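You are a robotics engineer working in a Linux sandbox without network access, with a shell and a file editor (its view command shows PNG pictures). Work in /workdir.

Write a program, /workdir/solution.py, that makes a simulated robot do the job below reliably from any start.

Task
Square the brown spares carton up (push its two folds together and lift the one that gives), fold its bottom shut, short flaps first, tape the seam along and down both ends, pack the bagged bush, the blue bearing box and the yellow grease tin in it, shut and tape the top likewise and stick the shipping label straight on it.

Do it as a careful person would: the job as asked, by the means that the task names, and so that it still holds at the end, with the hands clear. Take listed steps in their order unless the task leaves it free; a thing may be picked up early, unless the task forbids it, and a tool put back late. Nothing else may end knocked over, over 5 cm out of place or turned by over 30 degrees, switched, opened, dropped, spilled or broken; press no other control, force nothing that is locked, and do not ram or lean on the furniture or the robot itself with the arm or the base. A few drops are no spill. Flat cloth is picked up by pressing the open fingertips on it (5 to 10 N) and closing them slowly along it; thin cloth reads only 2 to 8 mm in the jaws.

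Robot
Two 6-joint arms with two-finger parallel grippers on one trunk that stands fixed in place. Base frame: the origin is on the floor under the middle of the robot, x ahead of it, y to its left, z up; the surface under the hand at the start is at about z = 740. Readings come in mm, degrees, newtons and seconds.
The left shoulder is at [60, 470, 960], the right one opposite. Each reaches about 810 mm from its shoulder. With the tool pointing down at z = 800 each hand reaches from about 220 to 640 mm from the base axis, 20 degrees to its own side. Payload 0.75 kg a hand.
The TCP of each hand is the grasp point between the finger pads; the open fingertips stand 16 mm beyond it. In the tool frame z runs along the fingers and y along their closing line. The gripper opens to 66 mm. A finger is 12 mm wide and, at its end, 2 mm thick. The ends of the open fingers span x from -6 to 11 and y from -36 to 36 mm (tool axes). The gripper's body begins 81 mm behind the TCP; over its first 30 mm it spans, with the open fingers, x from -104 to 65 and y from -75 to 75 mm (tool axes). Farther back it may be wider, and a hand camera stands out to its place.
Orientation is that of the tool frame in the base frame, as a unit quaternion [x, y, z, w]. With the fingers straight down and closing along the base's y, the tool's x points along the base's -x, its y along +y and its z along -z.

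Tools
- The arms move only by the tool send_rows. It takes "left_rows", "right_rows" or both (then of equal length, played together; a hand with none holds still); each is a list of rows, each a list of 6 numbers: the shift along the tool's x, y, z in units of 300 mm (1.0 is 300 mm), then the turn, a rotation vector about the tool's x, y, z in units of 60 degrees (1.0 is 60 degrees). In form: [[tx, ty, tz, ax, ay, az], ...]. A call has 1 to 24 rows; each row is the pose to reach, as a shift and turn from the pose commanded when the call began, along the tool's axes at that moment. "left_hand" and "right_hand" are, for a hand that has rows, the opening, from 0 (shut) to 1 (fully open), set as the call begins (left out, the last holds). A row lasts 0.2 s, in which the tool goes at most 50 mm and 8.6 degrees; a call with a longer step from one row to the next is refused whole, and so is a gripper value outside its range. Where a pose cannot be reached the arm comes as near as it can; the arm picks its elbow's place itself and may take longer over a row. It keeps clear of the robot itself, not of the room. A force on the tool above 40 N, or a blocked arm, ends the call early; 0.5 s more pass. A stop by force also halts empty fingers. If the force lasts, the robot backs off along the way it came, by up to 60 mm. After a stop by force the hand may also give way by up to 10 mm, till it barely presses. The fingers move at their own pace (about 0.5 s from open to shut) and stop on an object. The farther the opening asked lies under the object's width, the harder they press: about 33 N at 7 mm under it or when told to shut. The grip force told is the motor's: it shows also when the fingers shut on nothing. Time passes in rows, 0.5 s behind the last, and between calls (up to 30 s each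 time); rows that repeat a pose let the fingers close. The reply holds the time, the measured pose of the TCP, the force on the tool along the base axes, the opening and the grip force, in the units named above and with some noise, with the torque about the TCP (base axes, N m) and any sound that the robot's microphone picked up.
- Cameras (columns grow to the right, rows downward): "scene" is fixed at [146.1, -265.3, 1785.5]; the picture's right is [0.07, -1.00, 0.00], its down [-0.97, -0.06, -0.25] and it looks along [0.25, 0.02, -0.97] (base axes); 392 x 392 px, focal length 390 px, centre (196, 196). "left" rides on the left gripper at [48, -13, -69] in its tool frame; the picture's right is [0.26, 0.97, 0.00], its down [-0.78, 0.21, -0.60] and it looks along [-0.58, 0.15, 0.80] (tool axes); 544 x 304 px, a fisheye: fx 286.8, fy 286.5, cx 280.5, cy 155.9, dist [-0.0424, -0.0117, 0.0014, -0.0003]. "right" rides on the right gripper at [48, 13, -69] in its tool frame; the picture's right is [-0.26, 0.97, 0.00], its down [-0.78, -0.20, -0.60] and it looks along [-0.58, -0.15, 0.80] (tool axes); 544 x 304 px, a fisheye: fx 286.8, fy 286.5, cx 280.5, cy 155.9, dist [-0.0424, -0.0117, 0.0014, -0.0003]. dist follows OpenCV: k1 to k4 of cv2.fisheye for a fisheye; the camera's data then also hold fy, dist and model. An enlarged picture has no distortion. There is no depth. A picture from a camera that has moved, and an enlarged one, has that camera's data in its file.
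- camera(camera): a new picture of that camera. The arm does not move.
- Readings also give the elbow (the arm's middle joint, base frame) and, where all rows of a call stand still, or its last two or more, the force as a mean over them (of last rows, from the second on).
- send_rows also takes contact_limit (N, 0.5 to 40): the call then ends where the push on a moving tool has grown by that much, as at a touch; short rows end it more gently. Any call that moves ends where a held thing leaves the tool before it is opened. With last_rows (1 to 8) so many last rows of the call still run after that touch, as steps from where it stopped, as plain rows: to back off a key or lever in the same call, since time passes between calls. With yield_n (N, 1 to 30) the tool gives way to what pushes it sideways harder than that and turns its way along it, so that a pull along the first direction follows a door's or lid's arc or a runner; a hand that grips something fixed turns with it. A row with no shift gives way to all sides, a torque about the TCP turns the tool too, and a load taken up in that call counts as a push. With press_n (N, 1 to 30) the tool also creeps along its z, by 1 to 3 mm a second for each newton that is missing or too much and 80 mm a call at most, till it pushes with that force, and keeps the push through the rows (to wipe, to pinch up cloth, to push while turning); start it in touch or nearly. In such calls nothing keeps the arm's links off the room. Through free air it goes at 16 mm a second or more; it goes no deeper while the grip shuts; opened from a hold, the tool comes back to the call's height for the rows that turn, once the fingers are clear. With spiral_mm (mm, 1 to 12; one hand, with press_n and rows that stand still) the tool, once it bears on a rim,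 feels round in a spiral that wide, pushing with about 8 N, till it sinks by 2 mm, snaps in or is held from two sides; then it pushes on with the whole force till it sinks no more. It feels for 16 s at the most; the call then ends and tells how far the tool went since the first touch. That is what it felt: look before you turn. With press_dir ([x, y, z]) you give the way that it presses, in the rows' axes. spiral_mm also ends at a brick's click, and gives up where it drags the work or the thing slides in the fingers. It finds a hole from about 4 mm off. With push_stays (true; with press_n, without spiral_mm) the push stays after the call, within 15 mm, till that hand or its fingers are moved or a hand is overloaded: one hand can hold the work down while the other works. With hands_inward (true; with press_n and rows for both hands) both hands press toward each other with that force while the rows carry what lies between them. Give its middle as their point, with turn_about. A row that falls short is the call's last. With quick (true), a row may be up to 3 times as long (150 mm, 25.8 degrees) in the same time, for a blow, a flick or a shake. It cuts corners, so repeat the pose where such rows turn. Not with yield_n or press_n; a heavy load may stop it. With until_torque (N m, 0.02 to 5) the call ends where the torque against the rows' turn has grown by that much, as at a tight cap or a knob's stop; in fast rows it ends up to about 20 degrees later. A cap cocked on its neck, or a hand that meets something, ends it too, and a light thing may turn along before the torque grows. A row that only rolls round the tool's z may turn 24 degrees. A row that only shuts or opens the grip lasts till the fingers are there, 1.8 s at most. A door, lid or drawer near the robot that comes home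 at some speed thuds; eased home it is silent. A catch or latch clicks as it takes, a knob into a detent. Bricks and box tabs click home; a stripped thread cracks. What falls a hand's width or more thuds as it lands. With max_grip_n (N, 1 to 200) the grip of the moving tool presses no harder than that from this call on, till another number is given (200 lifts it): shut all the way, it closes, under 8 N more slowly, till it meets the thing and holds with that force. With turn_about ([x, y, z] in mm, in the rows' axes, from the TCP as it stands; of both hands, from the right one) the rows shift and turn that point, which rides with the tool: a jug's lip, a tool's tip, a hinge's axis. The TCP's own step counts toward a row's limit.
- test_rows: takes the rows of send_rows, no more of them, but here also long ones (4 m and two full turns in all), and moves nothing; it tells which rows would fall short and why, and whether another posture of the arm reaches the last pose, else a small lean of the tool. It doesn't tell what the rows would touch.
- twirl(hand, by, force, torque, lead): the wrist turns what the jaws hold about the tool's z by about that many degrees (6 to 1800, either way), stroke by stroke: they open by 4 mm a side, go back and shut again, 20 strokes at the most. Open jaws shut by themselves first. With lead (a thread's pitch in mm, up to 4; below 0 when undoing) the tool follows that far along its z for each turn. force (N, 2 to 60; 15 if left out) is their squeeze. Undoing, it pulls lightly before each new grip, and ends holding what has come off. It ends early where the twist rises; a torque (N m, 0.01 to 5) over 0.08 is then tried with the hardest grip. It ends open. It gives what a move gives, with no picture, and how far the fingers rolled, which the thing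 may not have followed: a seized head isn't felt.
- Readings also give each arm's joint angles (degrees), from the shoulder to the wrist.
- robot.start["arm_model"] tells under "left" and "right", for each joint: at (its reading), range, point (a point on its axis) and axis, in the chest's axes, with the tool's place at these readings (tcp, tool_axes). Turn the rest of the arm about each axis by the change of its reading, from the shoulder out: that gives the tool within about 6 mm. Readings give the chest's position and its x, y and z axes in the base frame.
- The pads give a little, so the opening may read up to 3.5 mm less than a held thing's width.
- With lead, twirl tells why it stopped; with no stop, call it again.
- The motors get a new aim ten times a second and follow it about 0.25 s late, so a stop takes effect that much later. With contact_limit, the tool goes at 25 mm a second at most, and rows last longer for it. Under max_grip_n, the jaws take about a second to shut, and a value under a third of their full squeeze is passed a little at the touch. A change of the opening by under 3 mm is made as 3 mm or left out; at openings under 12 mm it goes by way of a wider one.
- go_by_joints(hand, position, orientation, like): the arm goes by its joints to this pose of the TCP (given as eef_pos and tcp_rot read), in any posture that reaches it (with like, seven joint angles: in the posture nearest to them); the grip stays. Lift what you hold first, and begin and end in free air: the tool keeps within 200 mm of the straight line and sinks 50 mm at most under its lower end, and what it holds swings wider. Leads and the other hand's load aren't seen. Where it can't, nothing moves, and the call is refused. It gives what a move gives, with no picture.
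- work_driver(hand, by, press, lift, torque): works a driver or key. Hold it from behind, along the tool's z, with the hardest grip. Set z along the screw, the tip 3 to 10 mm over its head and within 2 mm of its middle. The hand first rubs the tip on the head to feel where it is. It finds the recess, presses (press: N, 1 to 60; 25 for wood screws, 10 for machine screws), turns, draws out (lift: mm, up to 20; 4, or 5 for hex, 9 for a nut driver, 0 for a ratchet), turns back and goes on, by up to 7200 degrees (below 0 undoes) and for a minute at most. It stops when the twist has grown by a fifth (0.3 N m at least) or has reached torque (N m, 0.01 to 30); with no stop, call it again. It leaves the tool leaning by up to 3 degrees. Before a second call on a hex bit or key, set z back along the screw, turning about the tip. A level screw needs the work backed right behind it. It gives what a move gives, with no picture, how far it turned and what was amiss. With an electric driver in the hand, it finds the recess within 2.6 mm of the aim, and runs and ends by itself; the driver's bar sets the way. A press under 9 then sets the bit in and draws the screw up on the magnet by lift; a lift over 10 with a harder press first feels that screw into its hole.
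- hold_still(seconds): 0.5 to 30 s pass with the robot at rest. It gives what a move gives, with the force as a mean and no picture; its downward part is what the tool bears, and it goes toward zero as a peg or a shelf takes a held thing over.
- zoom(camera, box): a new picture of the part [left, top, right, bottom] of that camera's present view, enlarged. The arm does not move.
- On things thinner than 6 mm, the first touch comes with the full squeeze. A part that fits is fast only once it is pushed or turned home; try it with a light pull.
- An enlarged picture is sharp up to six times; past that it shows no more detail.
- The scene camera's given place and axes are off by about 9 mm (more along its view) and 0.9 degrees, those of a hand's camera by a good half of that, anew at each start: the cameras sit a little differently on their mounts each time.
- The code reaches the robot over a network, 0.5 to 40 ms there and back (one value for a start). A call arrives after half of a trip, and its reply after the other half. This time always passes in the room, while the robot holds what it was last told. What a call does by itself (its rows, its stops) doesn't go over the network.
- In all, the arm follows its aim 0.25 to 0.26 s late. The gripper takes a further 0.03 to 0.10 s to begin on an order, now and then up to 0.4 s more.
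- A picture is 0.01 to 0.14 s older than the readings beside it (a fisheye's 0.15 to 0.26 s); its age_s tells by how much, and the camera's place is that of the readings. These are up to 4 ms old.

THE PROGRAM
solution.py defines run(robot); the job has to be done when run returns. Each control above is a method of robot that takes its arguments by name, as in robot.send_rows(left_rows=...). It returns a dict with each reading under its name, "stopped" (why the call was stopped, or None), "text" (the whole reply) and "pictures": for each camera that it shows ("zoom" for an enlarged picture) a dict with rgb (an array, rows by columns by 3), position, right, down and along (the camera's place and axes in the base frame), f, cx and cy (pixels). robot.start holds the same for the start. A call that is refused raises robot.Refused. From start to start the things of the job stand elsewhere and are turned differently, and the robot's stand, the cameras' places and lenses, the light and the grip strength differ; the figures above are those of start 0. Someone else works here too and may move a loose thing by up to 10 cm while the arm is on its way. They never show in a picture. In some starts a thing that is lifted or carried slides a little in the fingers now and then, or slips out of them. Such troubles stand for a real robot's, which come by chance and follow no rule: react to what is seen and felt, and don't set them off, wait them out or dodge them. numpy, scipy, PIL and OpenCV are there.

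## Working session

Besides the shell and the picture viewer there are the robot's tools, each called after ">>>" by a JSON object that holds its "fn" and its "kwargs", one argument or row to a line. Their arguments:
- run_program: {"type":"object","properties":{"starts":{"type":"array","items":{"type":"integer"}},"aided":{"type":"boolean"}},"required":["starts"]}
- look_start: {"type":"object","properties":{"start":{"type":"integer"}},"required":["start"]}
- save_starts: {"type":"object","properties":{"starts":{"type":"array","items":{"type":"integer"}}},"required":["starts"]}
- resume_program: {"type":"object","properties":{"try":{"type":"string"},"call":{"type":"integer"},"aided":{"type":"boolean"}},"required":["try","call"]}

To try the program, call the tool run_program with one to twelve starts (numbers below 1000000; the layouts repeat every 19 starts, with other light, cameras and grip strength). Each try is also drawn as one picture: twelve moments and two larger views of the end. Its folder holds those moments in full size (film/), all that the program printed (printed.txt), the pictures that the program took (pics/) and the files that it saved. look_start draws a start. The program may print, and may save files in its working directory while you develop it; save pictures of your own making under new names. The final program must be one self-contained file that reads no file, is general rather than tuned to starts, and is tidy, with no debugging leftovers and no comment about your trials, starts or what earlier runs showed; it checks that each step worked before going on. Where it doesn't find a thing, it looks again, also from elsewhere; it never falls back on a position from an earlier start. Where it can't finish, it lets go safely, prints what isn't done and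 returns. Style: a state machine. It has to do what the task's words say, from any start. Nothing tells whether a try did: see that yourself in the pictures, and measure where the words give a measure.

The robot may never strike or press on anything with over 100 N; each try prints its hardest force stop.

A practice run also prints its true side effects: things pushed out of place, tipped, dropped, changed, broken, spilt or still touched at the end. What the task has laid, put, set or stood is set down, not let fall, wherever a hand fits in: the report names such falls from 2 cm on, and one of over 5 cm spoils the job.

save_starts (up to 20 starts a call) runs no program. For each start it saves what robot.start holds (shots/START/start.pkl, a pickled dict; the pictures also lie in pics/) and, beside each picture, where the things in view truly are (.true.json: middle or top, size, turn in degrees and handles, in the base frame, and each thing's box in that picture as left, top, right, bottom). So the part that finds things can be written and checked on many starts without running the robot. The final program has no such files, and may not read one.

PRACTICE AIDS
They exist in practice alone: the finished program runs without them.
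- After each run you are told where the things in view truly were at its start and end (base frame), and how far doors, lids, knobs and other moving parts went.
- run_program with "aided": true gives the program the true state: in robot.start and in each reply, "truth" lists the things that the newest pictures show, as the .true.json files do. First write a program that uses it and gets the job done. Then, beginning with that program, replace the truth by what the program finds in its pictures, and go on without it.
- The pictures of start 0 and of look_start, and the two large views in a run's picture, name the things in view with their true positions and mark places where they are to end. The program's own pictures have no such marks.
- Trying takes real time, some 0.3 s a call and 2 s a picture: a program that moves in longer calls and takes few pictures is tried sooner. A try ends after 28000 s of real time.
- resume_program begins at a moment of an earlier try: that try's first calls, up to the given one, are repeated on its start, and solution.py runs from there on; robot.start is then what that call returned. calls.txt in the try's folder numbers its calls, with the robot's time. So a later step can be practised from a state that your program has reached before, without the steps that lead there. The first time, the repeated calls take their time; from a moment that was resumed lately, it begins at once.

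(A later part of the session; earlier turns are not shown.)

```bash
cd /workdir; cat dev/p8_tool.py
```

```text
# ---------------------------------------------------------------- the tape gun

ROLLER, ROLLER_RADIUS, NOSE, GUN_WEIGHT = V(104, -60, 0), 12.0, V(118, -42, -27), 5.0
GUN = V([0, 0, 0, 56], [90, -48, 0, 30], [-110, -27, 0, 18], [-172, -27, 0, 18])  # the gun as balls
HANDLE = (19.5, 24.5)  # what the jaws read on its handle
HANDLE_END, HANGING = V(-140, -27, 0), 262.0  # where it is taken to hang in the jaws, and how far it hangs down from there
WALL = END + ROLLER_RADIUS  # from the carton's middle to the roller on an end wall
TAIL = 57.0  # how far the tape runs down each end
# The steeper the gun points at a wall, the less it pries the jaws open. Under 59 degrees, its blade meets the last wall first.
FIRST_LEAN, LAST_LEANS = -50.0, (71, 67, 63, 59)
GUN_REACH = 572.0  # with the wrist farther out, the shoulder cannot lift the gun


def gun_blocks(gun):
    return [block(gun @ shift(x, y), *size) for x, y, size in
            ((0, 0, (108, 58)), (80, -42, (76, 62, 54)), (-120, -27, (140, 24, 30)))]


def gun_grip(tilt, flip, depth):
    return shift(-72, -27, -depth) @ turn(y=-tilt) @ DOWN @ turn(z=flip)


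GRIP = gun_grip(35, 180, 11)  # the hand's pose on the gun while it tapes


def gun_at(y, z, lean):
    """The gun on its roller in a stance's frame, ready to roll to the left."""
    return shift(0, y, z) @ turn(x=-lean) @ facing((0, 0, 0), -X, -Y) @ shift(*-ROLLER)


def gun_push(gun, grip, force=NO_PUSH):
    """What the hand exerts to bear the gun and to press its roller with this force."""
    hand = (gun @ grip)[:3, 3]
    torque = np.cross(apply(gun, ROLLER) - hand, force) + np.cross(apply(gun, V(-12, -10, 0)) - hand, GUN_WEIGHT * Z)
    return np.r_[force + GUN_WEIGHT * Z, torque / 1000]


def stroke_way(stance, top, lean, grip=GRIP):
    """The hand's way along the seam and back in outline, where the gun leans so on the last wall."""
    points = [(-WALL - 55, 45, 0), (-WALL - 30, -TAIL, FIRST_LEAN), (-WALL, -TAIL, FIRST_LEAN), (-WALL, 5, FIRST_LEAN), (-WALL, 14, -30),
              (-124, 19, 0), (-115, 15, 10), (10, 12, 18), (121, 12, 22), (WALL + 6, 8, lean), (WALL + 6, -TAIL, lean),
              (WALL, -TAIL, 22), (WALL + 24, -TAIL, 45), (WALL + 30, 50, 30), (0, 70, 15), (-WALL - 55, 45, 0)]
    return [stance @ gun_at(y, top + z, tilt) @ grip for y, z, tilt in points]


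def spare_reach(arm, way):
    """How much farther out the wrist could bear the gun than it has to on this way."""
    return GUN_REACH - max(norm((apply(T, -WRIST * Z) - SHOULDER['right'] - arm.base)[:2]) for T in way)


def gun_approach(gun, grip=GRIP):
    return [shift(z=130) @ gun @ grip, shift(z=30) @ gun @ grip @ shift(z=-30), gun @ grip]


def gun_tilting(gun):
    """The hand's way as it tilts the lying gun up on its nose; lifted flat, the gun would swivel in the jaws."""
    return [gun @ shift(*NOSE) @ turn(y=pitch) @ shift(*-NOSE) @ GRIP for pitch in (17, 34, 50)]


def gun_transit(gun, end, x, y, z, steeper):
    """The hand's way from above the tilted gun to the pose end; it swings round over x and y while the gun hangs nose down."""
    lifted = shift(z=30) @ gun_tilting(gun)[-1]
    swing = (bearing(end[:3, 1]) - bearing(lifted[:3, 1])) % 360
    turns = [turn(z=swing * t) @ shift(*-lifted[:3, 3]) @ lifted @ turn(y=-steeper * t) for t in np.linspace(0, 1, 5)]
    return [lifted] + [shift(x, y, z) @ T for T in turns] + [end]


def plan_gun(arm, gun, stance, top, table, blocks, spare):
    """The lean on the last wall and the transit that suit the stroke best, and the joints above the gun; None if nothing does."""
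    def daring(x, y, z, _):
        """The gun is best carried low, and well within the table's right edge."""
        return z / 4 + max(0, table[:, 1].min() + 240 - y) / 2

    def transit(via):
        return gun_transit(gun, stroke_way(stance, top, 0)[0], *via)

    def workable(lean):
        way = stroke_way(stance, top, lean)
        return (spare_reach(arm, way) > (spare if lean == LAST_LEANS[-1] else 12)
                and rate(arm, way, blocks, 22, follow(arm, transit(via), tilted)[-1])[1] is not None)

    taking = gun_approach(gun) + gun_tilting(gun)
    starts = [(q, follow(arm, taking, q)[-1]) for q in arm.postures(taking[0]) if rate(arm, taking, blocks, 45, q)[1] is not None]
    if not starts or gap(hand_hull(gun @ GRIP, 45), [TRUNK]) < 8:
        return None
    arm.load, obstacles = carried(inv(GRIP), GUN), blocks + [carton_block(stance, top + 20)]
    vias = list(itertools.product((360, 420), (-500, -550, -600), (960, 1030), (0, 25)))
    cost, via, above, tilted = min(((rate(arm, transit(via), obstacles, 22, tilted)[0] + daring(*via), via, above, tilted)
                                    for above, tilted in starts for via in vias), key=lambda entry: entry[0])
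    lean = cost < np.inf and next(filter(workable, LAST_LEANS), None)
    arm.load = NO_LOAD
    say('   gun', lean, via, round(min(cost - 240, 999)), above.round())  # DEV
    return (lean, via, above) if lean else None


def handy_gun_places(gun, table, blocks, sweep):
    """Places for the gun, clear of the blocks and the sweep, where the hand has room to take it for taping; the nearest first."""
    places = [level(x, y, GUN_LEVEL, 10) for x in range(420, 541, 20) for y in range(-740, -559, 20)]
    places = [T for T in places if gap(hand_hull(T @ GRIP, 45), [TRUNK]) > 15 and gap(carried(T, GUN), blocks) > 20
              and inside(table, carried(T, GUN)).min() > 25 and gap(sweep, gun_blocks(T)) > ELBOW_ROOM + 15]
    return sorted(places, key=lambda T: norm(T[:2, 3] - gun[:2, 3]))


def close_on_handle(rig, way):
    """From above the gun, close the right hand on its handle; no deeper than the table lets the fingertips go."""
    rig.move({'right': way[1]}, grip={'right': 45})
    rig.settle(['right'])
    rig.move({'right': shift(z=4) @ way[2]}, step=10, push={'right': -2 * Z})
    if rig.force('right')[2] < 11:
        rig.move({'right': way[2]})
    if rig.force('right')[2] > 18:
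        rig.move({'right': shift(z=3) @ rig.aim('right')})
    show(rig, 'at', ['right'])  # DEV
    rig.grip({'right': 0}, 6)
    expect(HANDLE[0] < rig.width('right') < HANDLE[1], "the jaws missed the tape gun's handle")


def grasp_gun(rig, gun, grip=GRIP):
    close_on_handle(rig, gun_approach(gun, grip))
    rig.arm['right'].load = carried(inv(grip), GUN)


def lower(rig, hand, pose, heights, **options):
    """Lower the hand toward the pose, step by step, until its load rests on something; returns the height that is left."""
    for z in heights:
        rig.move({hand: shift(z=z) @ pose}, step=6, **options)
        lag = rig.pose(hand)[2, 3] - rig.aim(hand)[2, 3]
        if lag > 6 and rig.force(hand)[2] > 6:
            break
    return z + lag


def release_gun(rig, gun, grip=GRIP):
    """From above its place, lay the gun down and let go."""
    way = gun_approach(gun, grip)
    rig.move({'right': shift(z=60) @ way[2]}, step=25, swing=5, push={'right': gun_push(gun, grip)})
    height = lower(rig, 'right', way[2], (42, 28, 14, 0))
    show(rig, 'down', ['right'])  # DEV
    rig.move({'right': shift(z=height) @ way[2]}, push={'right': NO_PUSH})
    rig.arm['right'].load = NO_LOAD
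    rig.move({'right': [rig.aim('right')] * 3 + [shift(z=height) @ T for T in way[1::-1]]}, step=20, grip={'right': 45})


def shift_gun(rig, gun, goal, blocks):
    """Lift the flat gun a little, with a hand that stands more upright, and lay it down at the goal; it turns early or late."""
    def places(late):
        spot, facing_as = (goal, gun) if late else (gun, goal)
        return [shift(z=35) @ T for T in (gun, level(*apply(spot, GUN_MIDDLE), heading(facing_as)) @ shift(*-GUN_MIDDLE), goal)]

    def make(tilt, flip, late):
        grip = gun_grip(tilt, flip, 6)
        return gun_approach(gun, grip) + [T @ grip for T in places(late)] + gun_approach(goal, grip)[::-1]

    crowded = [np.mean([max(0, 20 - gap(carried(T, GUN), [TRUNK, *blocks])) for T in dense(places(late))]) for late in (0, 1)]
    (tilt, flip, late), q = choose(rig.arm['right'], make, itertools.product((20, 10, 0), (180, 0), (0, 1)), blocks, 45,
                                   lambda tilt, flip, late: 10 * crowded[late] + 10 * (flip == 0))
    grip = gun_grip(tilt, flip, 6)
    travel(rig, 'right', q, blocks + gun_blocks(gun))
    grasp_gun(rig, gun, grip)
    for T, step in zip(places(late), (8, 25, 25)):
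        rig.move({'right': T @ grip}, step=step, swing=5, push={'right': gun_push(T, grip)})
    release_gun(rig, goal, grip)


def tip_gun(rig, gun, table, blocks):
    """Take the gun that stands on its edge by the handle and tip it over: onto its plate, unless there is no room on that side."""
    x, y, z = apply(gun, HANDLE_END)

    def make(side, tilt, flip):
        hand = turn(z=heading(gun)) @ turn(y=-tilt) @ DOWN @ turn(z=flip)
        tipped = shift(x, y, z + 28) @ turn(*45 * np.cross(Z, side * gun[:3, 2])) @ hand
        return gun_approach(shift(x, y, z + 6), hand) + gun_approach(tipped, np.eye(4))[::-1]

    def dislike(side, tilt, _):
        fallen = carried(shift(*70 * side * gun[:3, 2]) @ gun, GUN)
        return 40 * (side > 0) + 3 * max(0, abs(tilt - 5) - 25) + 5 * max(0, -min(gap(fallen, blocks), inside(table, fallen[0]) - 30))

    option, q = choose(rig.arm['right'], make, itertools.product((-1, 1), range(-45, 46, 15), (180, 0)), blocks, 55, dislike)
    way = make(*option)
    travel(rig, 'right', q, blocks + gun_blocks(gun))
    rig.move({'right': way[1:3]}, step=15, grip={'right': 60})
    rig.grip({'right': 0}, 5)
    rig.move({'right': way[3]}, swing=4)
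    swung(rig)  # DEV
    rig.move({'right': way[3:4] * 3 + way[4:]}, step=15, grip={'right': 55})


def swing_gun(rig, gun, goal, blocks):
    """Lift the gun that lies on its back by its handle's end till it hangs, and lay it down the other way; it swivels in the jaws."""
    def hand(gun, ahead, height, tilt, flip):
        return level(*apply(gun, HANDLE_END)[:2], TABLE + height, heading(gun)) @ shift(ahead) @ turn(y=-tilt) @ DOWN @ turn(z=flip)

    def make(tilt, flip, back):
        taking = gun_approach(hand(gun, 0, 21, tilt, flip), np.eye(4))
        lifting = [hand(gun, *point, flip) for point in ((40, 110, tilt), (130, 250, 20), (150, 330, 25), (150, 330, 0))]
        laying = [hand(goal, HANGING * (1 - cos(a)) + back, HANGING * sin(a) + 42 * cos(a), min(a, 30), flip + 180) for a in range(90, -1, -15)]
        turning = [hand(goal, ahead + back, 330, lean, flip + 180) for ahead, lean in ((150, 0), (HANGING, 30))]
        return taking + lifting + turning + laying + gun_approach(laying[-1], np.eye(4))[1::-1]

    options = itertools.product((25, 0, -20, -35), (180, 0), (0, 50, -50, -100))
    option, q = choose(rig.arm['right'], make, options, blocks, 45, lambda tilt, _, back: abs(back) + 40 * (tilt < -20))
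    way = make(*option)
    travel(rig, 'right', q, blocks + gun_blocks(gun))
    close_on_handle(rig, way)
    rig.move({'right': way[3:9]}, step=20, swing=5, push={'right': GUN_WEIGHT * Z})
    rig.move({'right': way[9:-2]}, step=12, push={'right': NO_PUSH})
    swung(rig)  # DEV
    rig.move({'right': [rig.aim('right')] * 3 + way[-2:]}, step=20, grip={'right': 45})


def corner_hold(stance, top, lift=0.0):
    """The left hand on the far flap's corner, out of the gun's way."""
    head = V(sin(40), cos(40), 0)
    return stance @ tips_at(V(58, 85, top + 3 + lift), -head * sin(58) - Z * cos(58), V(head[1], -head[0], 0))


class Stroke:
    """The gun's roller, led over a carton by its y, its height over the top and the gun's lean."""

    def __init__(self, rig, stance, top, grip):
        self.rig, self.stance, self.top, self.grip = rig, stance, top, grip
        self.width = rig.width('right')

    def go(self, points, force=(0, 0), step=4):
        guns = [self.stance @ gun_at(y, self.top + z, lean) for y, z, lean in points]
        push = gun_push(guns[-1], self.grip, self.stance[:3, :3] @ V(0, *force))
        self.rig.move({'right': [gun @ self.grip for gun in guns]}, step=step, swing=5, push={'right': push})
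        say('#', self.rig.robot.n, V(*points[-1]), V(*force), 'roller', self.roller(), 'w', self.rig.width('right'), 'felt %.1f' % self.felt(np.sign(points[-1][0])), 'L', apply(inv(self.stance), self.rig.pose('left')[:3, 3]).round())  # DEV

    def roller(self):
        return apply(inv(self.stance) @ self.rig.pose('right') @ inv(self.grip), ROLLER) - self.top * Z

    def felt(self, side):
        """The roller's push on an end wall, from the twist in the wrist."""
        tool = self.rig.pose('right')
        free, pressing = (gun_push(tool @ inv(self.grip), self.grip, -side * force * self.stance[:3, 1])[3:] @ tool[:3, 2]
                          for force in (0, 1))
        return (-V(*self.rig.reading['right_torque']) @ tool[:3, 2] - free) / (pressing - free)

    def on_wall(self, side, y, heights, lean):
        """Roll along an end wall, hard enough for the tape to stick but not to pry the jaws open; returns the wall's y."""
        push, wall, farthest = 5.0, None, side * y - 25
        for z in heights:
            for _ in range(6):
                self.go([(y, z, lean)] * 2, (-side * push, 0))
                expect(abs(self.roller()[2] - z) < 14, "the gun is caught on the carton's edge")
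                felt = self.felt(side)
                if felt < 2:
                    y -= side * 5
                    expect(side * y >= farthest, "the roller does not meet the carton's end")
                    continue
                wall = wall or self.roller()[1] + side * felt
                if felt > 4.9 or self.rig.width('right') > self.width + 0.5:
                    break
                push = min(push + min(1.2 * (5.4 - felt), 2.5), 12)
        return wall

    def over_edge(self, y, lean):
        """Bring the roller down beside the last wall, farther out for as long as the edge holds the gun up; returns the wall's y."""
        for y in y + V(0, 7, 14):
            self.go([(y + 2, 12, 45), (y + 8, 8, lean), (y + 8, -17, lean)])
            if self.roller()[2] < -10 and self.felt(1) > -1.7:
                return y
        raise Trouble("the gun is caught on the carton's edge")

    def on_top(self, *points):
        """Roll along the top to each y and lean, always at the height at which the roller bears; hop over what holds it up."""
        for y, lean in points:
            for _ in range(3):
                self.go([(y, np.clip(self.roller()[2], 2, 22), lean)], (0, -9), 8)
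                _, held, height = self.roller()
                if y - held < 18:
                    break
                self.go([(held, height + 12, lean), (held + 12, height + 12, lean)])
                self.go([(held + 12, height + 2, lean)] * 2, (1, -9))
            else:
                raise Trouble('the roller is stuck on the seam')

    def run(self, lean):
        """Tape up the right end, along the seam and down the left end, and cut; the left hand holds the carton."""
        rig, stance, top = self.rig, self.stance, self.top
        rig.stay(['left'], push={'left': -16 * Z})
        expect(abs(rig.pose('left')[2, 3] - rig.aim('left')[2, 3]) < 12, 'the long flaps do not lie flat')
        self.go([(-WALL - 30, -TAIL, FIRST_LEAN)], step=15)
        self.go([(-WALL - 6, -TAIL, FIRST_LEAN)], step=6)
        off = np.clip(self.on_wall(-1, -WALL, (-TAIL, -40, -20, -4), FIRST_LEAN) + WALL, -8, 8)
        self.go([(off - WALL, 5, FIRST_LEAN), (off - WALL, 14, -30), (off - 124, 19, 0), (off - 104, 19, 10)])
        self.go([(off - 104, 14, 10)] * 3, (1, -9))
        self.on_top((-75, 14), (-30, 17), (10, 18))
        rig.move({'left': shift(*stance[:3, :3] @ V(0, 5, 25)) @ rig.aim('left')}, step=10, push={'left': NO_PUSH})
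        rig.move({'left': [corner_hold(stance, top, 30), corner_hold(stance, top, 8)]}, step=20, swing=3, grip={'left': 20})
        rig.move({'left': corner_hold(stance, top)}, step=5)
        rig.stay(['left'], push={'left': -16 * Z})
        self.on_top((50, 20), (90, 22), (off + 129, 22))
        self.go([(off + 129, 14, 26)])
        wall = self.on_wall(1, self.over_edge(off + WALL, lean), (-17, -31, -45, -TAIL), lean)
        self.go([(wall + 2, -TAIL, 37), (wall + 6, 5 - TAIL, 22)], (-3, 0))
        self.go([(wall + 24, 5 - TAIL, 45)], step=5)
        self.go([(wall + 30, -20, 45), (wall + 30, 50, 30)], step=8)
        self.go([(0, 70, 15), (-WALL - 55, 45, 0)], step=25)


# ---------------------------------------------------------------- the things to pack

PACKING_LEAN = 28


def item_block(name, pose):
    width, height = ITEMS[name]
    return block(pose @ shift(z=height / 2), *[width] * (1 + (name == BOX)), height)


def item_grip(name, turned, lean):
    height = ITEMS[name][1]
    tips = height / 3
    return turn(z=turned) @ shift(z=(height + tips) / 2) @ turn(y=-lean) @ DOWN @ shift(-3, 0, (height - tips) / 2 - 16)


def in_carton(pose):
    return pose[2, 3] > TABLE + 1


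def item_way(hand, name, pose, grip, looking):
    """The hand's way down to a thing at this pose; it begins clear of the carton, or where the camera sees the thing."""
    T = pose @ grip
    if in_carton(pose):
        return [shift(z=2 * OPEN_END - 30) @ T, shift(z=30) @ T, T]
    return [aimed(hand, T, pose[:3, 3], 215) if looking else shift(z=90) @ T, shift(z=35) @ T, T]


def plan_carry(arm, name, source, target, blocks):
    """The cost of the least awkward grips on a thing at its old and its new place; these, each with the joints above it, or None."""
    def rated(pose, lean, step, looking):
        grips = [item_grip(name, turned, lean) for turned in range(0, 360, step)]
        return min(((*rate(arm, item_way(arm.hand, name, pose, grip, looking), blocks, 66 if looking else ITEMS[name][0] + 8), grip)
                    for grip in grips), key=lambda entry: entry[0])

    best = np.inf, None
    for lean in (PACKING_LEAN,) if in_carton(target) else (0, 15, 30, 45):
        pick = rated(source, lean, 90 if name == BOX else 30, True)
        put = pick[1] is not None and rated(target, lean, 360 if in_carton(target) else 90 if name == BOX else 30, False)
        if put and pick[0] + put[0] < best[0]:
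            best = pick[0] + put[0], (pick[:0:-1], put[:0:-1])
    say('CARRY', arm.hand, name, round(min(best[0], 999)), *[w[1].round() for w in best[1] or []])  # DEV
    return best


def grasp_item(rig, hand, name, way):
    rig.move({hand: way[1]}, step=25)
    rig.settle([hand])
    rig.move({hand: way[2]}, step=10)
    show(rig, 'at', [hand])  # DEV
    expect(rig.pose(hand)[2, 3] - way[2][2, 3] < 9, f'the fingers came down on the {name}')
    rig.grip({hand: 0}, 5)
    expect(any(-8 < rig.width(hand) - size < 6 for size in ITEMS[name]), f'the jaws missed the {name}')
    rig.arm[hand].load = V([0, 0, 10, 36])
    rig.move({hand: way[1::-1]}, step=20)


def release_item(rig, hand, name, way):
    rig.move({hand: shift(z=15) @ way[1]}, step=20)
    rig.settle([hand], 3, 1)
    height = lower(rig, hand, way[2], (24, 10, -3))
    show(rig, 'down', [hand])  # DEV
    expect(rig.width(hand) > 12, f'the {name} has slipped out of the jaws')
    rig.arm[hand].load = NO_LOAD
    rig.move({hand: [shift(z=max(height, -3)) @ way[2]] * 4}, grip={hand: rig.width(hand) + 10})
    rig.move({hand: [shift(z=15) @ way[1], way[0]]}, step=20)


# ---------------------------------------------------------------- the label

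PINCH = -45.0  # where the jaws take the label's free end


def feeder_blocks(label):
    """The feeder, and the label as low as its free end may be brushed down."""
    return [block(label @ shift(26, 0, -FEEDER_HEIGHT / 2), 118, 120, FEEDER_HEIGHT), block(label @ shift(z=-8), *LABEL, 4)]


def label_spot(stance, across):
    """The label's pose on the shut carton, beside the seam."""
    return stance @ shift(across, 0, LOW) @ turn(z=-90)


def label_pinch(label, x, z, flip, aside, pitch):
    """The fingertips at x and z from the label's pinched spot, one over the other; they bend the label, but do not twist it."""
    return label @ shift(PINCH + x, 0, z) @ turn(y=pitch) @ turn(z=aside) @ tips_at(V(0, 0, 0), X, flip * Z)


def peeling_way(label, *hold):
    return [label_pinch(label, x, z, *hold) for x, z in ((-32, 70), (-32, 0), (0, 0), (-15, 25), (-65, 80), (-65, 170))]


def laying_way(label, *hold):
    return [label_pinch(label, x, z, *hold, pitch) for x, z, pitch in
            ((25, 110, 25), (25, 60, 25), (15, 35, 25), (8, 12, 27), (8, 17, 27), (-25, 17, 27), (-85, 80, 27))]


def plan_label(arm, label, stance, blocks):
    """The cost, the hold, the place across the seam and the first joints of the least awkward way to bring the label to the carton."""
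    def make(flip, aside, pitch, across):
        return peeling_way(label, flip, aside, pitch) + laying_way(label_spot(stance, across), flip, aside)[:2]

    options = itertools.product((1, -1), (0, -12, -24, -36), (25, 37, 49), (41, -41))
    return best_of(arm, make, options, blocks + [carton_block(stance, LOW)], 28, lambda flip, aside, pitch, across: (pitch - 25) ** 2 / 8 - aside)


def hanging_label(spot):
    """The label's pose in the jaws, at the start of its laying."""
    return spot @ shift(PINCH + 25, 0, 110) @ turn(y=39) @ shift(-PINCH)


def peel_label(rig, way):
    rig.move({'left': way[1]}, step=20, grip={'left': 28})
    rig.settle(['left'])
    rig.move({'left': way[2]}, step=8)
    with suppress(Trouble):  # a label that shifts between the shutting jaws counts as a lost load
        rig.grip({'left': 0}, 5)
    rig.move({'left': way[3]}, step=6, grip={'left': 0})
    rig.move({'left': way[4]}, step=10)
    rig.move({'left': way[5]}, step=25)


def dab_at(label, x, z, lean, flip):
    """The right fingertips over a line across the label."""
    return label @ tips_at(V(x, 0, z + 5 * sin(lean)), V(-sin(lean), 0, -cos(lean)), flip * Y)


def dab(rig, label, x, *hold):
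    """Press the label down with the right fingertips, and keep them there."""
    if rig.arm['right'].push.any():
        rig.move({'right': shift(z=15) @ rig.aim('right')}, step=8, push={'right': NO_PUSH})
    rig.move({'right': dab_at(label, x, 16, *hold)}, step=20)
    rig.move({'right': dab_at(label, x, 0, *hold)}, step=6)
    rig.stay(['right'], push={'right': -8 * Z})
```

```bash
cd /workdir; cat dev/p9_job.py
```

```text
# ---------------------------------------------------------------- the job

LOOKOUTS = [V(x, y, TABLE) for x, y in ((350, 170), (380, -620), (520, 120), (330, -60), (500, -380), (300, -780), (300, 300))]
STEEP = [V(0, 0, -1), V(0.15, 0.1, -1)]
FROM_ABOVE = [V(0, 0, -1), V(0.4, 0, -1), V(0.3, 0.5, -1), V(0.3, -0.5, -1)]
STEPS = ['square the carton', 'shut and tape its bottom', *(f'pack the {name}' for name in ITEMS), 'shut and tape its top', 'stick the label on']
TRIES, VISITS = 5, 20  # within a step: the most troubles in a state, and the most times that it is entered


class Job:
    """The state machine: each state looks, acts, checks and returns the next state."""

    def __init__(self, robot):
        self.rig = Rig(robot)
        self.calibrated = False
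        self.done, self.visits, self.troubles, self.troubled = set(), Counter(), Counter(), False
        self.table = self.label = self.gun = None
        self.leaflet, self.feeder, self.items = [], [], {}
        self.place, self.angle, self.slide = None, FLAT, None  # the lying carton, and how far it is to slide in the squaring
        self.stance, self.work = None, None  # the squared carton, and where it should stand
        self.top, self.folds, self.tipped = TALL, np.zeros(4), -90  # the height and the flaps of the end that is next, and its tipping
        self.gun_home, self.gun_goal, self.then = None, None, None  # where the gun lay at first, where it is due, and what follows that
        self.stroke = None  # while the gun is in the hand: where it was taken, its transit and its lean on the last wall
        self.held = None  # hand, name and way back of a thing to pack
        self.moved = None  # the thing that was last taken
        self.label_hold = None
        self.strips = self.regrips = 0  # strips of tape on this seam, and grips on the gun in a row that would not do

    def finish(self, step):
        self.done.add(step)
        self.visits, self.troubles = Counter(), Counter()

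    # ------------------------------------------------------------ what stands where

    @property
    def posture(self):
        return self.top, self.folds, self.tipped

    @property
    def unpacked(self):
        return [name for name in ITEMS if f'pack the {name}' not in self.done]

    def blocks(self, *without):
        """The obstacles on the table besides the carton."""
        things = {name: [item_block(name, pose)] for name, pose in self.items.items() if not in_carton(pose)}
        things.update(leaflet=self.leaflet, feeder=self.feeder, gun=[] if self.gun is None else gun_blocks(self.gun))
        return [part for name, parts in things.items() if name not in without for part in parts]

    def carton(self):
        if self.stance is not None:
            return [tipped_block(self.stance, *self.posture)]
        return [] if self.place is None else [tube_block(self.place, self.angle)]

    def park(self, hands=HANDS):
        for hand in hands:
            travel(self.rig, hand, parked(self.rig.arm[hand]), self.blocks() + self.carton())

    def views(self, near, size, hands):
        """Pictures of a place and then of the whole table, from ever more standpoints."""
        if near is not None:
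            yield self.rig.look(near, size)
        yield self.rig.see('scene')
        for point in [near] * (near is not None) + LOOKOUTS:
            hand = min(hands, key=lambda hand: norm(point - SHOULDER[hand]))
            with suppress(Trouble):
                yield look_from(self.rig, hand, point, FROM_ABOVE, 380, self.blocks() + self.carton())

    def seek(self, what, find, near=None, size=400, hands=HANDS):
        """What find() makes out in the first picture that shows it."""
        for view in self.views(near, size, hands):
            found = find(view)
            if found is not None:
                return found
        raise Trouble(f'the {what} is not to be seen')

    def locate_flat(self):
        self.park()
        self.place = self.seek('flat carton', flat_carton)
        self.place = self.seek('flat carton', flat_carton, lying(*self.place, FLAT)[:3, 3], 620)

    def locate_tube(self, angles):
        self.park()
        found = self.seek('carton', lambda view: find_tube(view, self.place, angles), lying(*self.place, 60)[:3, 3], 620)
        self.place, self.angle = found[:3], found[3]
        say('TUBE', found); tr(self.rig)  # DEV

    def locate_carton(self, hands=HANDS):
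        self.park(hands)
        self.stance, self.tipped = self.seek('carton', lambda view: find_stance(view, self.stance, *self.posture),
                                             self.stance[:3, 3] + Z * self.top * 0.7, 520, hands)
        check_stance(self)  # DEV

    def locate_item(self, name):
        def find(view):
            """A thing that the carton hides in part would seem to stand elsewhere."""
            pose = find_item(view, name, self.table)
            sight = pose is not None and np.linspace(pose[:3, 3], view.pose[:3, 3], 80)
            return pose if pose is not None and gap(sight[sight[:, 2] > TABLE + 100], self.carton()) > 20 else None

        self.items[name] = self.seek(name, find, self.items[name][:3, 3] if name in self.items else None)
        check_item(self, name)  # DEV

    def locate_label(self):
        rough = self.seek('label', lambda view: find_label(view, level(500, 0, TABLE + FEEDER_HEIGHT), 600, 900))
        self.label = self.seek('label', lambda view: find_label(view, rough, 240, 240), rough[:3, 3], 260)
        self.feeder = feeder_blocks(self.label)

    def locate_gun(self):
        """Find the gun, and look at it from close above until it lies in the picture's middle; twice if it seems to have fallen."""
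        point, last = None if self.gun is None else apply(self.gun, GUN_MIDDLE), None
        for attempt in range(5):
            if point is None:
                point = self.seek('tape gun', lambda view: spot_red(view, self.table), hands=['right'])
            view = look_from(self.rig, 'right', point, FROM_ABOVE[attempt % 3:], 350, self.blocks() + self.carton(), WIDE_SIGHT)
            self.gun, aim = find_gun(view, self.table), point
            point = spot_red(view, self.table) if self.gun is None else apply(self.gun, GUN_MIDDLE)
            if self.gun is not None:
                if norm((point - aim)[:2]) < 60 and (lies_flat(self.gun) or last is not None and abs(last[2, 2] - self.gun[2, 2]) < 0.5):
                    check_gun(self)  # DEV
                    return
                last = self.gun
        raise Trouble('the tape gun is not to be made out')

    # ------------------------------------------------------------ moving things

    def free_spots(self, name, sweep):
        """Places on the table for a thing, clear of the sweep and of all else; first those which both hands reach best."""
        blocks, spots = [TRUNK, *self.blocks(name), *self.carton()], []
        for spot in grid(level(380, 100), 320, 400, 20).reshape(-1, 3):
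            room = min(gap(np.r_[spot + 20 * Z, 36][None], blocks), gap(sweep, [item_block(name, shift(*spot))]) - 10)
            if room > 15 and inside(self.table, spot) > 36 and norm(spot - self.items[name][:3, 3]) > 25:
                spots.append((norm(spot[:2] - V(320, 90)) + 4 * max(0, 45 - room), *spot[:2]))
        return [level(x, y, TABLE, 15 + 30 * (rank % 3)) for rank, (_, x, y) in enumerate(sorted(spots))]

    def plan_move(self, hand, name, source, target):
        stance = self.work if self.stance is None else self.stance
        carton = open_carton(stance, LOW + FLAP - CARD) if in_carton(target) else self.carton()
        return plan_carry(self.rig.arm[hand], name, source, target, self.blocks(name) + carton)

    def walled_in(self, name):
        """Whether the standing carton would leave the hands hardly any room to take the thing."""
        blocks = self.blocks(*ITEMS) + [carton_block(self.work, LOW + FLAP)]
        return all(plan_carry(arm, name, self.items[name], self.items[name], blocks)[0] > 160 for arm in self.rig.arm.values())

    def berth(self, name):
        """The thing's place in the carton; another's, if its own is taken."""
        stance = self.work if self.stance is None else self.stance
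        packed = [item_block(*item) for item in self.items.items() if in_carton(item[1])]
        return max((stance @ BERTHS[other] for other in (name, *ITEMS)), key=lambda T: min(gap(T[None, :3, 3] + 10 * Z, packed), 20))

    def close_in(self, hand, name, target):
        """Go and look at a thing from close by, until the hand has a way that puts it right between the jaws; that way and the plan."""
        rig, arm = self.rig, self.rig.arm[hand]
        for _ in range(3):
            source = self.items[name]
            _, plan = self.plan_move(hand, name, source, target)
            expect(plan, f'the {hand} hand finds no way to move the {name}')
            pick, above = plan[0]
            travel(rig, hand, above, self.blocks() + self.carton())
            rig.grip({hand: 66}, 2)
            seen = find_item(rig.see(hand), name, self.table, source)
            self.items[name] = seen = source if seen is None else seen
            check_item(self, name)  # DEV
            off, across, askew = (seen - source)[:3, 3], (source @ pick)[:3, 1], (name == BOX) * wrap(heading(seen) - heading(source), 90)
            way = item_way(hand, name, shift(*across * (off @ across)) @ source @ turn(z=askew), pick, True)
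            if norm(off) < 14 and abs(askew) < 15 and follow(arm, way, above) is not None:
                return way, plan
        raise Trouble(f'the {name} is not where it seems to be')

    def carry(self, hand, name, target):
        way, (_, (put, over)) = self.close_in(hand, name, target)
        self.held, self.moved = (hand, name, way), name
        grasp_item(self.rig, hand, name, way)
        travel(self.rig, hand, over, self.blocks(name) + self.carton())
        release_item(self.rig, hand, name, item_way(hand, name, target, put, False))
        self.held, self.items[name] = None, target

    def set_aside(self, name, sweep, handy):
        """Move a thing to a free spot; if handy, to one from which it can be packed. Tells whether there was one."""
        source, spots = self.items[name], self.free_spots(name, sweep)
        if handy:
            costs = V(*(self.plan_move('right', name, spot, self.berth(name))[0] + rank for rank, spot in enumerate(spots[:45])))
            spots = [spots[rank] for rank in np.argsort(costs) if costs[rank] < np.inf]
        for spot in spots[:12] if handy else spots[:96:8]:
            cost, hand = min((self.plan_move(hand, name, source, spot)[0], hand) for hand in HANDS)
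            if cost < np.inf:
                say('ASIDE', name, hand, source[:2, 3], spot[:2, 3], handy)  # DEV
                self.carry(hand, name, spot)
                return True
        return False

    def set_upright(self):
        """Stand the carton upright where it should stand. If the hands cannot turn it over on the way, only carry it there."""
        for angle in (180, 0) if self.tipped == -180 else (-self.tipped,):
            plan = plan_turn(self.rig, self.stance, self.work, self.posture, angle, self.blocks())
            if all(q is not None for _, _, q in plan.values()):
                turn_carton(self.rig, self.stance, self.work, plan, self.blocks() + self.carton())
                self.stance, self.tipped = self.work, self.tipped + angle
                return
        raise Trouble('the arms find no clear way to turn the carton')

    def astray(self, strict=False):
        """Look at the carton, and set it back if it has wandered or tipped; tells whether it had. After a trouble, less will do."""
        self.locate_carton()
        off, (far, askew), self.troubled = local(self.work, self.stance), (12, 4) if strict or self.troubled else (45, 15), False
        if not self.tipped and norm(off[:2]) < far and abs(off[5] - 2) < askew:
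            return False
        say('ASTRAY', off, self.tipped)  # DEV
        self.set_upright()
        return True

    def plan_taping(self, gun, stance, spare=6):
        return lies_flat(gun) and plan_gun(self.rig.arm['right'], gun, stance, self.top, self.table, self.blocks('gun', *ITEMS), spare)

    def move_gun(self, goal):
        """Bring the gun to the goal, or a step nearer to lying flat there."""
        say('NUDGE', self.gun[:2, 3], round(heading(self.gun)), self.gun[2, :3], '->', goal[:2, 3], round(heading(goal)))  # DEV
        blocks, self.gun_goal = self.blocks('gun') + self.carton(), goal
        if abs(self.gun[2, 2]) < 0.5:
            tip_gun(self.rig, self.gun, self.table, blocks)
        else:
            (shift_gun if lies_flat(self.gun) else swing_gun)(self.rig, self.gun, goal, blocks)
            self.gun = goal

    def lay_gun_back(self):
        rig, (place, way, _) = self.rig, self.stroke
        nearest = int(np.argmin([norm(local(rig.aim('right'), T)) for T in way]))
        rig.move({'right': way[nearest::-1]}, step=25, swing=5.5, push={'right': gun_push(place, GRIP)})
        release_gun(rig, place)
        self.gun, self.gun_goal, self.stroke = place, None, None

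    def set_gun_handy(self, stance, sweep, then):
        places = handy_gun_places(self.gun, self.table, self.blocks('gun') + self.carton(), sweep)
        goal = next((T for T in places[:6] if self.plan_taping(T, stance)), None)
        expect(goal is not None, 'there is no way to lead the tape gun over the carton')
        self.move_gun(goal)
        return self.lay_gun(goal, then)

    def lay_gun(self, goal, then):
        self.gun_goal, self.then = goal, then
        return self.place_gun

    # ------------------------------------------------------------ states: getting ready

    def survey(self):
        self.park()
        views = [self.rig.see(camera) for camera in ('scene', *HANDS)]
        self.table = find_table(views)
        self.locate_label()
        self.leaflet = leaflet_blocks(find_leaflet(views[0], self.label))
        self.locate_flat()
        if not self.calibrated:
            return self.calibrate
        self.gun = find_gun(views[2], self.table)
        self.locate_gun()
        self.gun_home = self.gun
        for name in ITEMS:
            self.locate_item(name)
        return self.make_room

    def calibrate(self):
        calibrate(self.rig, self.place, self.blocks())
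        self.calibrated = True
        return self.survey

    def make_room(self):
        """Move the gun, the things to pack and the flat carton until there is room to open the carton."""
        self.locate_flat()
        self.work = plan_stance(self.rig, self.table, self.blocks(*ITEMS))
        loose = [(50, gun_blocks(self.gun))] + [(12, [item_block(*item)]) for item in self.items.items()]
        goal, self.slide = plan_squaring(self.rig, self.place, self.table, self.blocks('gun', *ITEMS), loose)
        sweep = np.vstack([squaring_sweep(goal, self.slide), drag_sweep(self.place, goal), work_room(self.work)])
< truncated lines 275-289 >
...does not follow the hand')
        return self.make_room

    # ------------------------------------------------------------ states: the carton

    def square(self):
        slide, self.slide = self.slide, None
        if slide is None:
            self.locate_tube((FLAT, 45, 85))
            if self.angle < 15:
                self.angle = FLAT
                return self.make_room
            slide = next((s for s in (0, 45, 90, 135) if gap(squaring_sweep(self.place, s), self.blocks()) > 6), 0)
        if self.angle < 72:
            self.place, self.angle = square_carton(self.rig, self.place, self.angle, slide, self.blocks()), 85
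            self.locate_tube((85, 50))
        expect(72 < self.angle < 108, 'the carton springs back from square')
        self.stance = level(*lying(*self.place, self.angle)[:2, 3], TABLE, self.place[2])
        self.finish('square the carton')
        return self.stand_up

    def stand_up(self):
        """Stand the carton on its top flaps."""
        self.set_upright()
        return self.fold_shorts

    def fold_shorts(self):
        if self.astray():
            return self.fold_shorts
        fold_short_flaps(self.rig, self.stance, self.top, self.blocks())
        self.folds = V(42, 0, 42, 0)
        return self.crease_shorts

    def crease_shorts(self):
        for flap, side in ((0, 1), (2, -1)):
            if self.folds[flap] < 90:
                if self.astray():
                    return self.crease_shorts
                crease_short_flap(self.rig, self.stance, self.top, side, self.blocks())
                self.folds[flap] = 95
        return self.ready_gun

    def ready_gun(self):
        """Before the left hand is tied up, see that carton and gun lie so that the right hand can tape."""
        if self.astray():
            return self.ready_gun
        self.locate_gun()
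        if self.plan_taping(self.gun, self.stance):
            return self.fold_longs
        return self.ready_gun if self.astray(strict=True) else self.set_gun_handy(self.stance, work_room(self.stance), self.ready_gun)

    def fold_longs(self):
        self.locate_carton()
        fold_long_flaps(self.rig, self.stance, self.top, self.blocks())
        self.folds[:] = 90
        return self.take_gun

    # ------------------------------------------------------------ states: the tape

    def take_gun(self):
        """The left hand holds the flaps down meanwhile."""
        rig = self.rig
        self.locate_carton(['right'])
        expect(abs(local(self.stance, rig.pose('left'))[0]) < 24, 'the left hand does not hold both flaps')
        self.locate_gun()
        plan = self.plan_taping(self.gun, self.stance, 0)
        expect(plan, 'the tape gun does not lie handy')
        lean, via, above = plan
        travel(rig, 'right', above, self.blocks() + self.carton())
        way, self.gun_goal = gun_transit(self.gun, stroke_way(self.stance, self.top, lean)[0], *via), self.gun
        grasp_gun(rig, self.gun)
        tilting, self.stroke, self.gun = gun_tilting(self.gun), (self.gun, way, lean), None
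        rig.move({'right': tilting}, step=12, swing=4, push={'right': gun_push(tilting[-1] @ inv(GRIP), GRIP)})
        rig.move({'right': way}, step=25, swing=5.5, push={'right': gun_push(way[-1] @ inv(GRIP), GRIP)})
        return self.tape

    def tape(self):
        """See how the gun sits in the jaws; tape if it sits well, else take it anew. Where only the look fails again and again, tape."""
        rig = self.rig
        rig.stay(['right'], 1)
        expect(rig.width('right') > 10, 'the tape gun has slipped out of the jaws')
        grip = gun_in_hand(rig.see('right'), rig.pose('right'), GRIP)
        if grip is not None: say('   gun in hand: roller', apply(GRIP @ inv(grip), ROLLER) - ROLLER, local(GRIP, grip)); inhand(rig, grip)  # DEV
        grip = GRIP if grip is None and self.regrips >= 3 else grip
        if grip is not None and norm(local(GRIP, grip)[:3]) < 12 and HANDLE[0] < rig.width('right') < HANDLE[1]:
            spares = {lean: spare_reach(rig.arm['right'], stroke_way(self.stance, self.top, lean, grip)) for lean in LAST_LEANS}
            if spares[LAST_LEANS[-1]] > -16:
                self.regrips = 0
                Stroke(rig, self.stance, self.top, grip).run(min(self.stroke[2], next((lean for lean in spares if spares[lean] > 4), LAST_LEANS[-1])))
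                return self.return_gun
        print('tape: the tape gun has slid in the jaws')
        say('SLID')  # DEV
        self.regrips += 1
        self.lay_gun_back()
        return self.take_gun

    def return_gun(self):
        self.lay_gun_back()
        self.let_go('left')
        return self.check_tape

    def place_gun(self):
        """See that the gun lies flat at its goal, wherever it lies or has fallen; then go on."""
        if self.stance is not None:
            self.locate_carton()
        self.locate_gun()
        off = local(self.gun_goal, self.gun)
        if norm(off[:2]) > 25 or norm(off[3:]) > 12:
            self.move_gun(self.gun_goal)
            return self.place_gun
        self.gun_goal = None
        return self.then

    def check_tape(self):
        if self.astray():
            return self.check_tape
        seam = self.stance[:3, 3] + Z * self.top
        view = self.rig.look(seam, 330)
        if unit(view.pose[:3, 3] - seam)[2] < cos(35):
            view = look_from(self.rig, 'right', seam, FROM_ABOVE, 330, self.blocks() + self.carton())
        keep(view, 'seam%d' % self.rig.robot.n)  # DEV
        shares = [taped(view, self.stance @ shift(z=self.top) @ turn(z=90), 2 * END - 12)]
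        for hand, side in SIDE.items():
            wall = self.stance @ facing((0, side * END, self.top - 25), side * Y, X)
            directions = [self.stance[:3, :3] @ V(x, -side, -0.7) for x in (0, 0.35, -0.35, 0.7)]
            view = look_from(self.rig, hand, wall[:3, 3], directions, 230, self.blocks() + self.carton())
            keep(view, 'wall%d' % self.rig.robot.n)  # DEV
            shares.append(taped(view, wall, 40))
        say('TAPE', V(*shares) * 100)  # DEV
        self.strips += 1
        if shares[0] > 0.85 and min(shares) > 0.6:
            self.finish('shut and tape its ' + ('bottom' if self.top == TALL else 'top'))
        else:
            print('check_tape: the tape does not cover the seam and both ends')
            if self.strips < 3:
                return self.ready_gun
            if shares[0] < 0.5:
                return None
        self.strips = 0
        return self.turn_over if self.top == TALL else self.lay_gun(self.gun_home, self.take_label)

    def turn_over(self):
        self.top, self.folds, self.tipped = LOW, np.zeros(4), -180
        self.set_upright()
        return self.pack

    # ------------------------------------------------------------ states: the contents

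    def pack(self):
        """Pack the next thing, or first bring it within the right hand's reach."""
        if self.astray():
            return self.pack
        for name in self.unpacked:
            self.locate_item(name)
        for name in self.unpacked:
            if self.plan_move('right', name, self.items[name], self.berth(name))[1]:
                self.carry('right', name, self.berth(name))
                return self.check_packed
            if self.set_aside(name, work_room(self.stance), True):
                return self.pack
        expect(not self.unpacked, 'the hands find no way to pack the rest')
        return self.fold_shorts

    def check_packed(self):
        """Look down into the carton. A thing that was set down in there and is nowhere else, lies hidden."""
        name = self.moved
        if name not in self.unpacked:
            return self.pack
        view = look_from(self.rig, 'right', self.stance[:3, 3] + 20 * Z, STEEP, 360, self.blocks() + self.carton())
        found = find_packed(view, name, self.stance)
        say('   PACKED', name, found is not None)  # DEV
        if found is not None:
            self.items[name] = found
            check_item(self, name)  # DEV
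        elif in_carton(self.items[name]):
            self.park()
            with suppress(Trouble):
                self.locate_item(name)
        if in_carton(self.items[name]):
            self.finish(f'pack the {name}')
        return self.pack

    # ------------------------------------------------------------ states: the label

    def take_label(self):
        rig = self.rig
        if self.astray():
            return self.take_label
        self.locate_label()
        blocks = self.blocks() + self.carton()
        with suppress(Trouble):
            seen = find_label(look_from(rig, 'left', self.label[:3, 3], FROM_ABOVE, 230, blocks), self.label, 200, 160)
            check_label(self, self.label); seen is None or check_label(self, seen)  # DEV
            self.label = self.label if seen is None else seen
        cost, (flip, aside, pitch, across), q = plan_label(rig.arm['left'], self.label, self.stance, self.blocks('feeder'))
        say('LABEL plan', round(min(cost, 999)), flip, aside, pitch, across)  # DEV
        expect(q is not None, 'the left arm finds no clear way to the label')
        self.label_hold = flip, aside, across
        travel(rig, 'left', q, blocks)
        peel_label(rig, peeling_way(self.label, flip, aside, pitch))
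        rig.move({'left': laying_way(label_spot(self.stance, across), flip, aside)[0]}, step=25)
        return self.stick_label

    def stick_label(self):
        """See how the label hangs in the jaws; the left hand lays it on, the right one presses it down."""
        rig, (*hold, across) = self.rig, self.label_hold
        spot = label_spot(self.stance, across)
        rig.settle(['left'])
        hanging = hanging_label(spot)
        seen = find_label(rig.look(hanging[:3, 3], 300), hanging, 220, 180, 18)
        check_label(self, hanging); say('   hangs', seen is not None and local(hanging, seen))  # DEV
        if seen is None and find_label(rig.look(self.label[:3, 3], 260), self.label, 200, 160) is not None:
            print('stick_label: the label is still on its feeder')
            self.let_go('left')
            return self.take_label
        _, y, _, _, _, yaw = np.zeros(6) if seen is None else local(hanging, seen)
        way = laying_way(spot @ inv(level(0, y * (abs(y) > 8), 0, yaw * (abs(yaw) > 4.5))), *hold)

        def make(*dabbing):
            return [dab_at(spot, x, z, *dabbing) for x, z in ((130, 90), (40, 30), (40, 0), (-50, 0))]

        dabbing, q = choose(rig.arm['right'], make, itertools.product((15, 30), (1, -1)), self.blocks(), 50)
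        travel(rig, 'right', q, self.blocks() + self.carton())
        rig.grip({'right': 50}, 2)
        rig.move({'left': way[1:4]}, step=7)
        for x in (40, 15):
            dab(rig, spot, x, *dabbing)
        rig.move({'left': way[4]}, step=2, grip={'left': 14})
        rig.move({'left': way[5]}, step=5)
        rig.move({'left': way[6]}, step=20)
        for x in (-8, -30, -50):
            dab(rig, spot, x, *dabbing)
        rig.move({'right': shift(z=20) @ rig.aim('right')}, step=8, push={'right': NO_PUSH})
        withdraw(rig, 'right')
        return self.check_label

    def check_label(self):
        self.locate_carton()
        lid = self.stance @ shift(z=self.top)
        label = self.seek('label', lambda view: find_label(view, lid @ turn(z=90), 280, 210), lid[:3, 3], 330)
        off = local(lid, label)
        say('LABEL', off); pic(self.rig, 'end', lid[:3, 3], 330); check_label(self, lid)  # DEV
        expect(abs(wrap(off[5], 90)) < 6, 'the label is askew')
        self.park()
        self.finish('stick the label on')
        return None

    # ------------------------------------------------------------ troubles

    def lift_out(self, hand):
        """Raise a hand that is in the carton straight out of it."""
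        here = self.rig.aim(hand)
        if self.stance is not None and gap(hand_hull(here)[-2:, :3], self.carton()) < -8:
            with suppress(Trouble):
                self.rig.move({hand: shift(z=TABLE + self.top + FLAP + 10 - here[2, 3]) @ here}, step=20)

    def let_go(self, hand):
        """Take a hand off whatever it presses or holds."""
        rig, arm = self.rig, self.rig.arm[hand]
        if arm.push.any():
            with suppress(Trouble):
                rig.move({hand: shift(z=-20 * np.sign(arm.push[2])) @ arm.aim}, step=10, push={hand: NO_PUSH})
        if rig.reading[hand + '_grasp_force'] > 5:
            with suppress(Trouble):
                rig.grip({hand: rig.width(hand) + 12})
        arm.load = NO_LOAD
        self.lift_out(hand)
        if arm.pose[2, 3] < TABLE + 300:
            withdraw(rig, hand)

    def put_down(self):
        """Lay what a hand still carries back where it was taken."""
        rig = self.rig
        if self.stroke and rig.width('right') > 10:
            rig.move({'right': shift(z=40) @ rig.aim('right')}, step=15, push={'right': gun_push(rig.aim('right') @ inv(GRIP), GRIP)})
            self.lay_gun_back()
        if self.held and rig.width(self.held[0]) > 25 and len(rig.arm[self.held[0]].load):
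            hand, name, way = self.held
            self.lift_out(hand)
            withdraw(rig, hand, 100)
            travel(rig, hand, choose(rig.arm[hand], lambda: way, [()], [])[1], self.blocks(name) + self.carton())
            release_item(rig, hand, name, way)

    def clear_hands(self):
        with suppress(Trouble):
            self.put_down()
        self.stroke = self.held = None
        for hand in HANDS[::-1]:
            self.let_go(hand)
            with suppress(Trouble):
                self.park([hand])

    def recover(self, state, trouble):
        """Let go safely after a trouble; returns the state to go on from, or None."""
        print(f'{state.__name__}: {trouble}')
        self.troubles[state.__name__] += 1
        self.troubled = True
        self.clear_hands()
        if self.troubles[state.__name__] >= TRIES:
            self.gun_goal = None
            return self.then if state == self.place_gun else None
        then = {self.stand_up: self.fold_shorts, self.fold_longs: self.ready_gun, self.take_gun: self.ready_gun, self.tape: self.check_tape,
                self.return_gun: self.check_tape, self.turn_over: self.pack, self.pack: self.check_packed,
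                self.stick_label: self.check_label}.get(state, state)
        return then if self.gun_goal is None or state == self.place_gun else self.lay_gun(self.gun_goal, then)


def run(robot):
    job = Job(robot)
    state = job.survey
    while state and job.visits[state.__name__] < VISITS:
        job.visits[state.__name__] += 1
        try:
            state = state()
        except Trouble as trouble:
            state = job.recover(state, trouble)
    job.clear_hands()
    left = [step for step in STEPS if step not in job.done]
    print('Not done: ' + '; '.join(left) if left else 'Done.')
```

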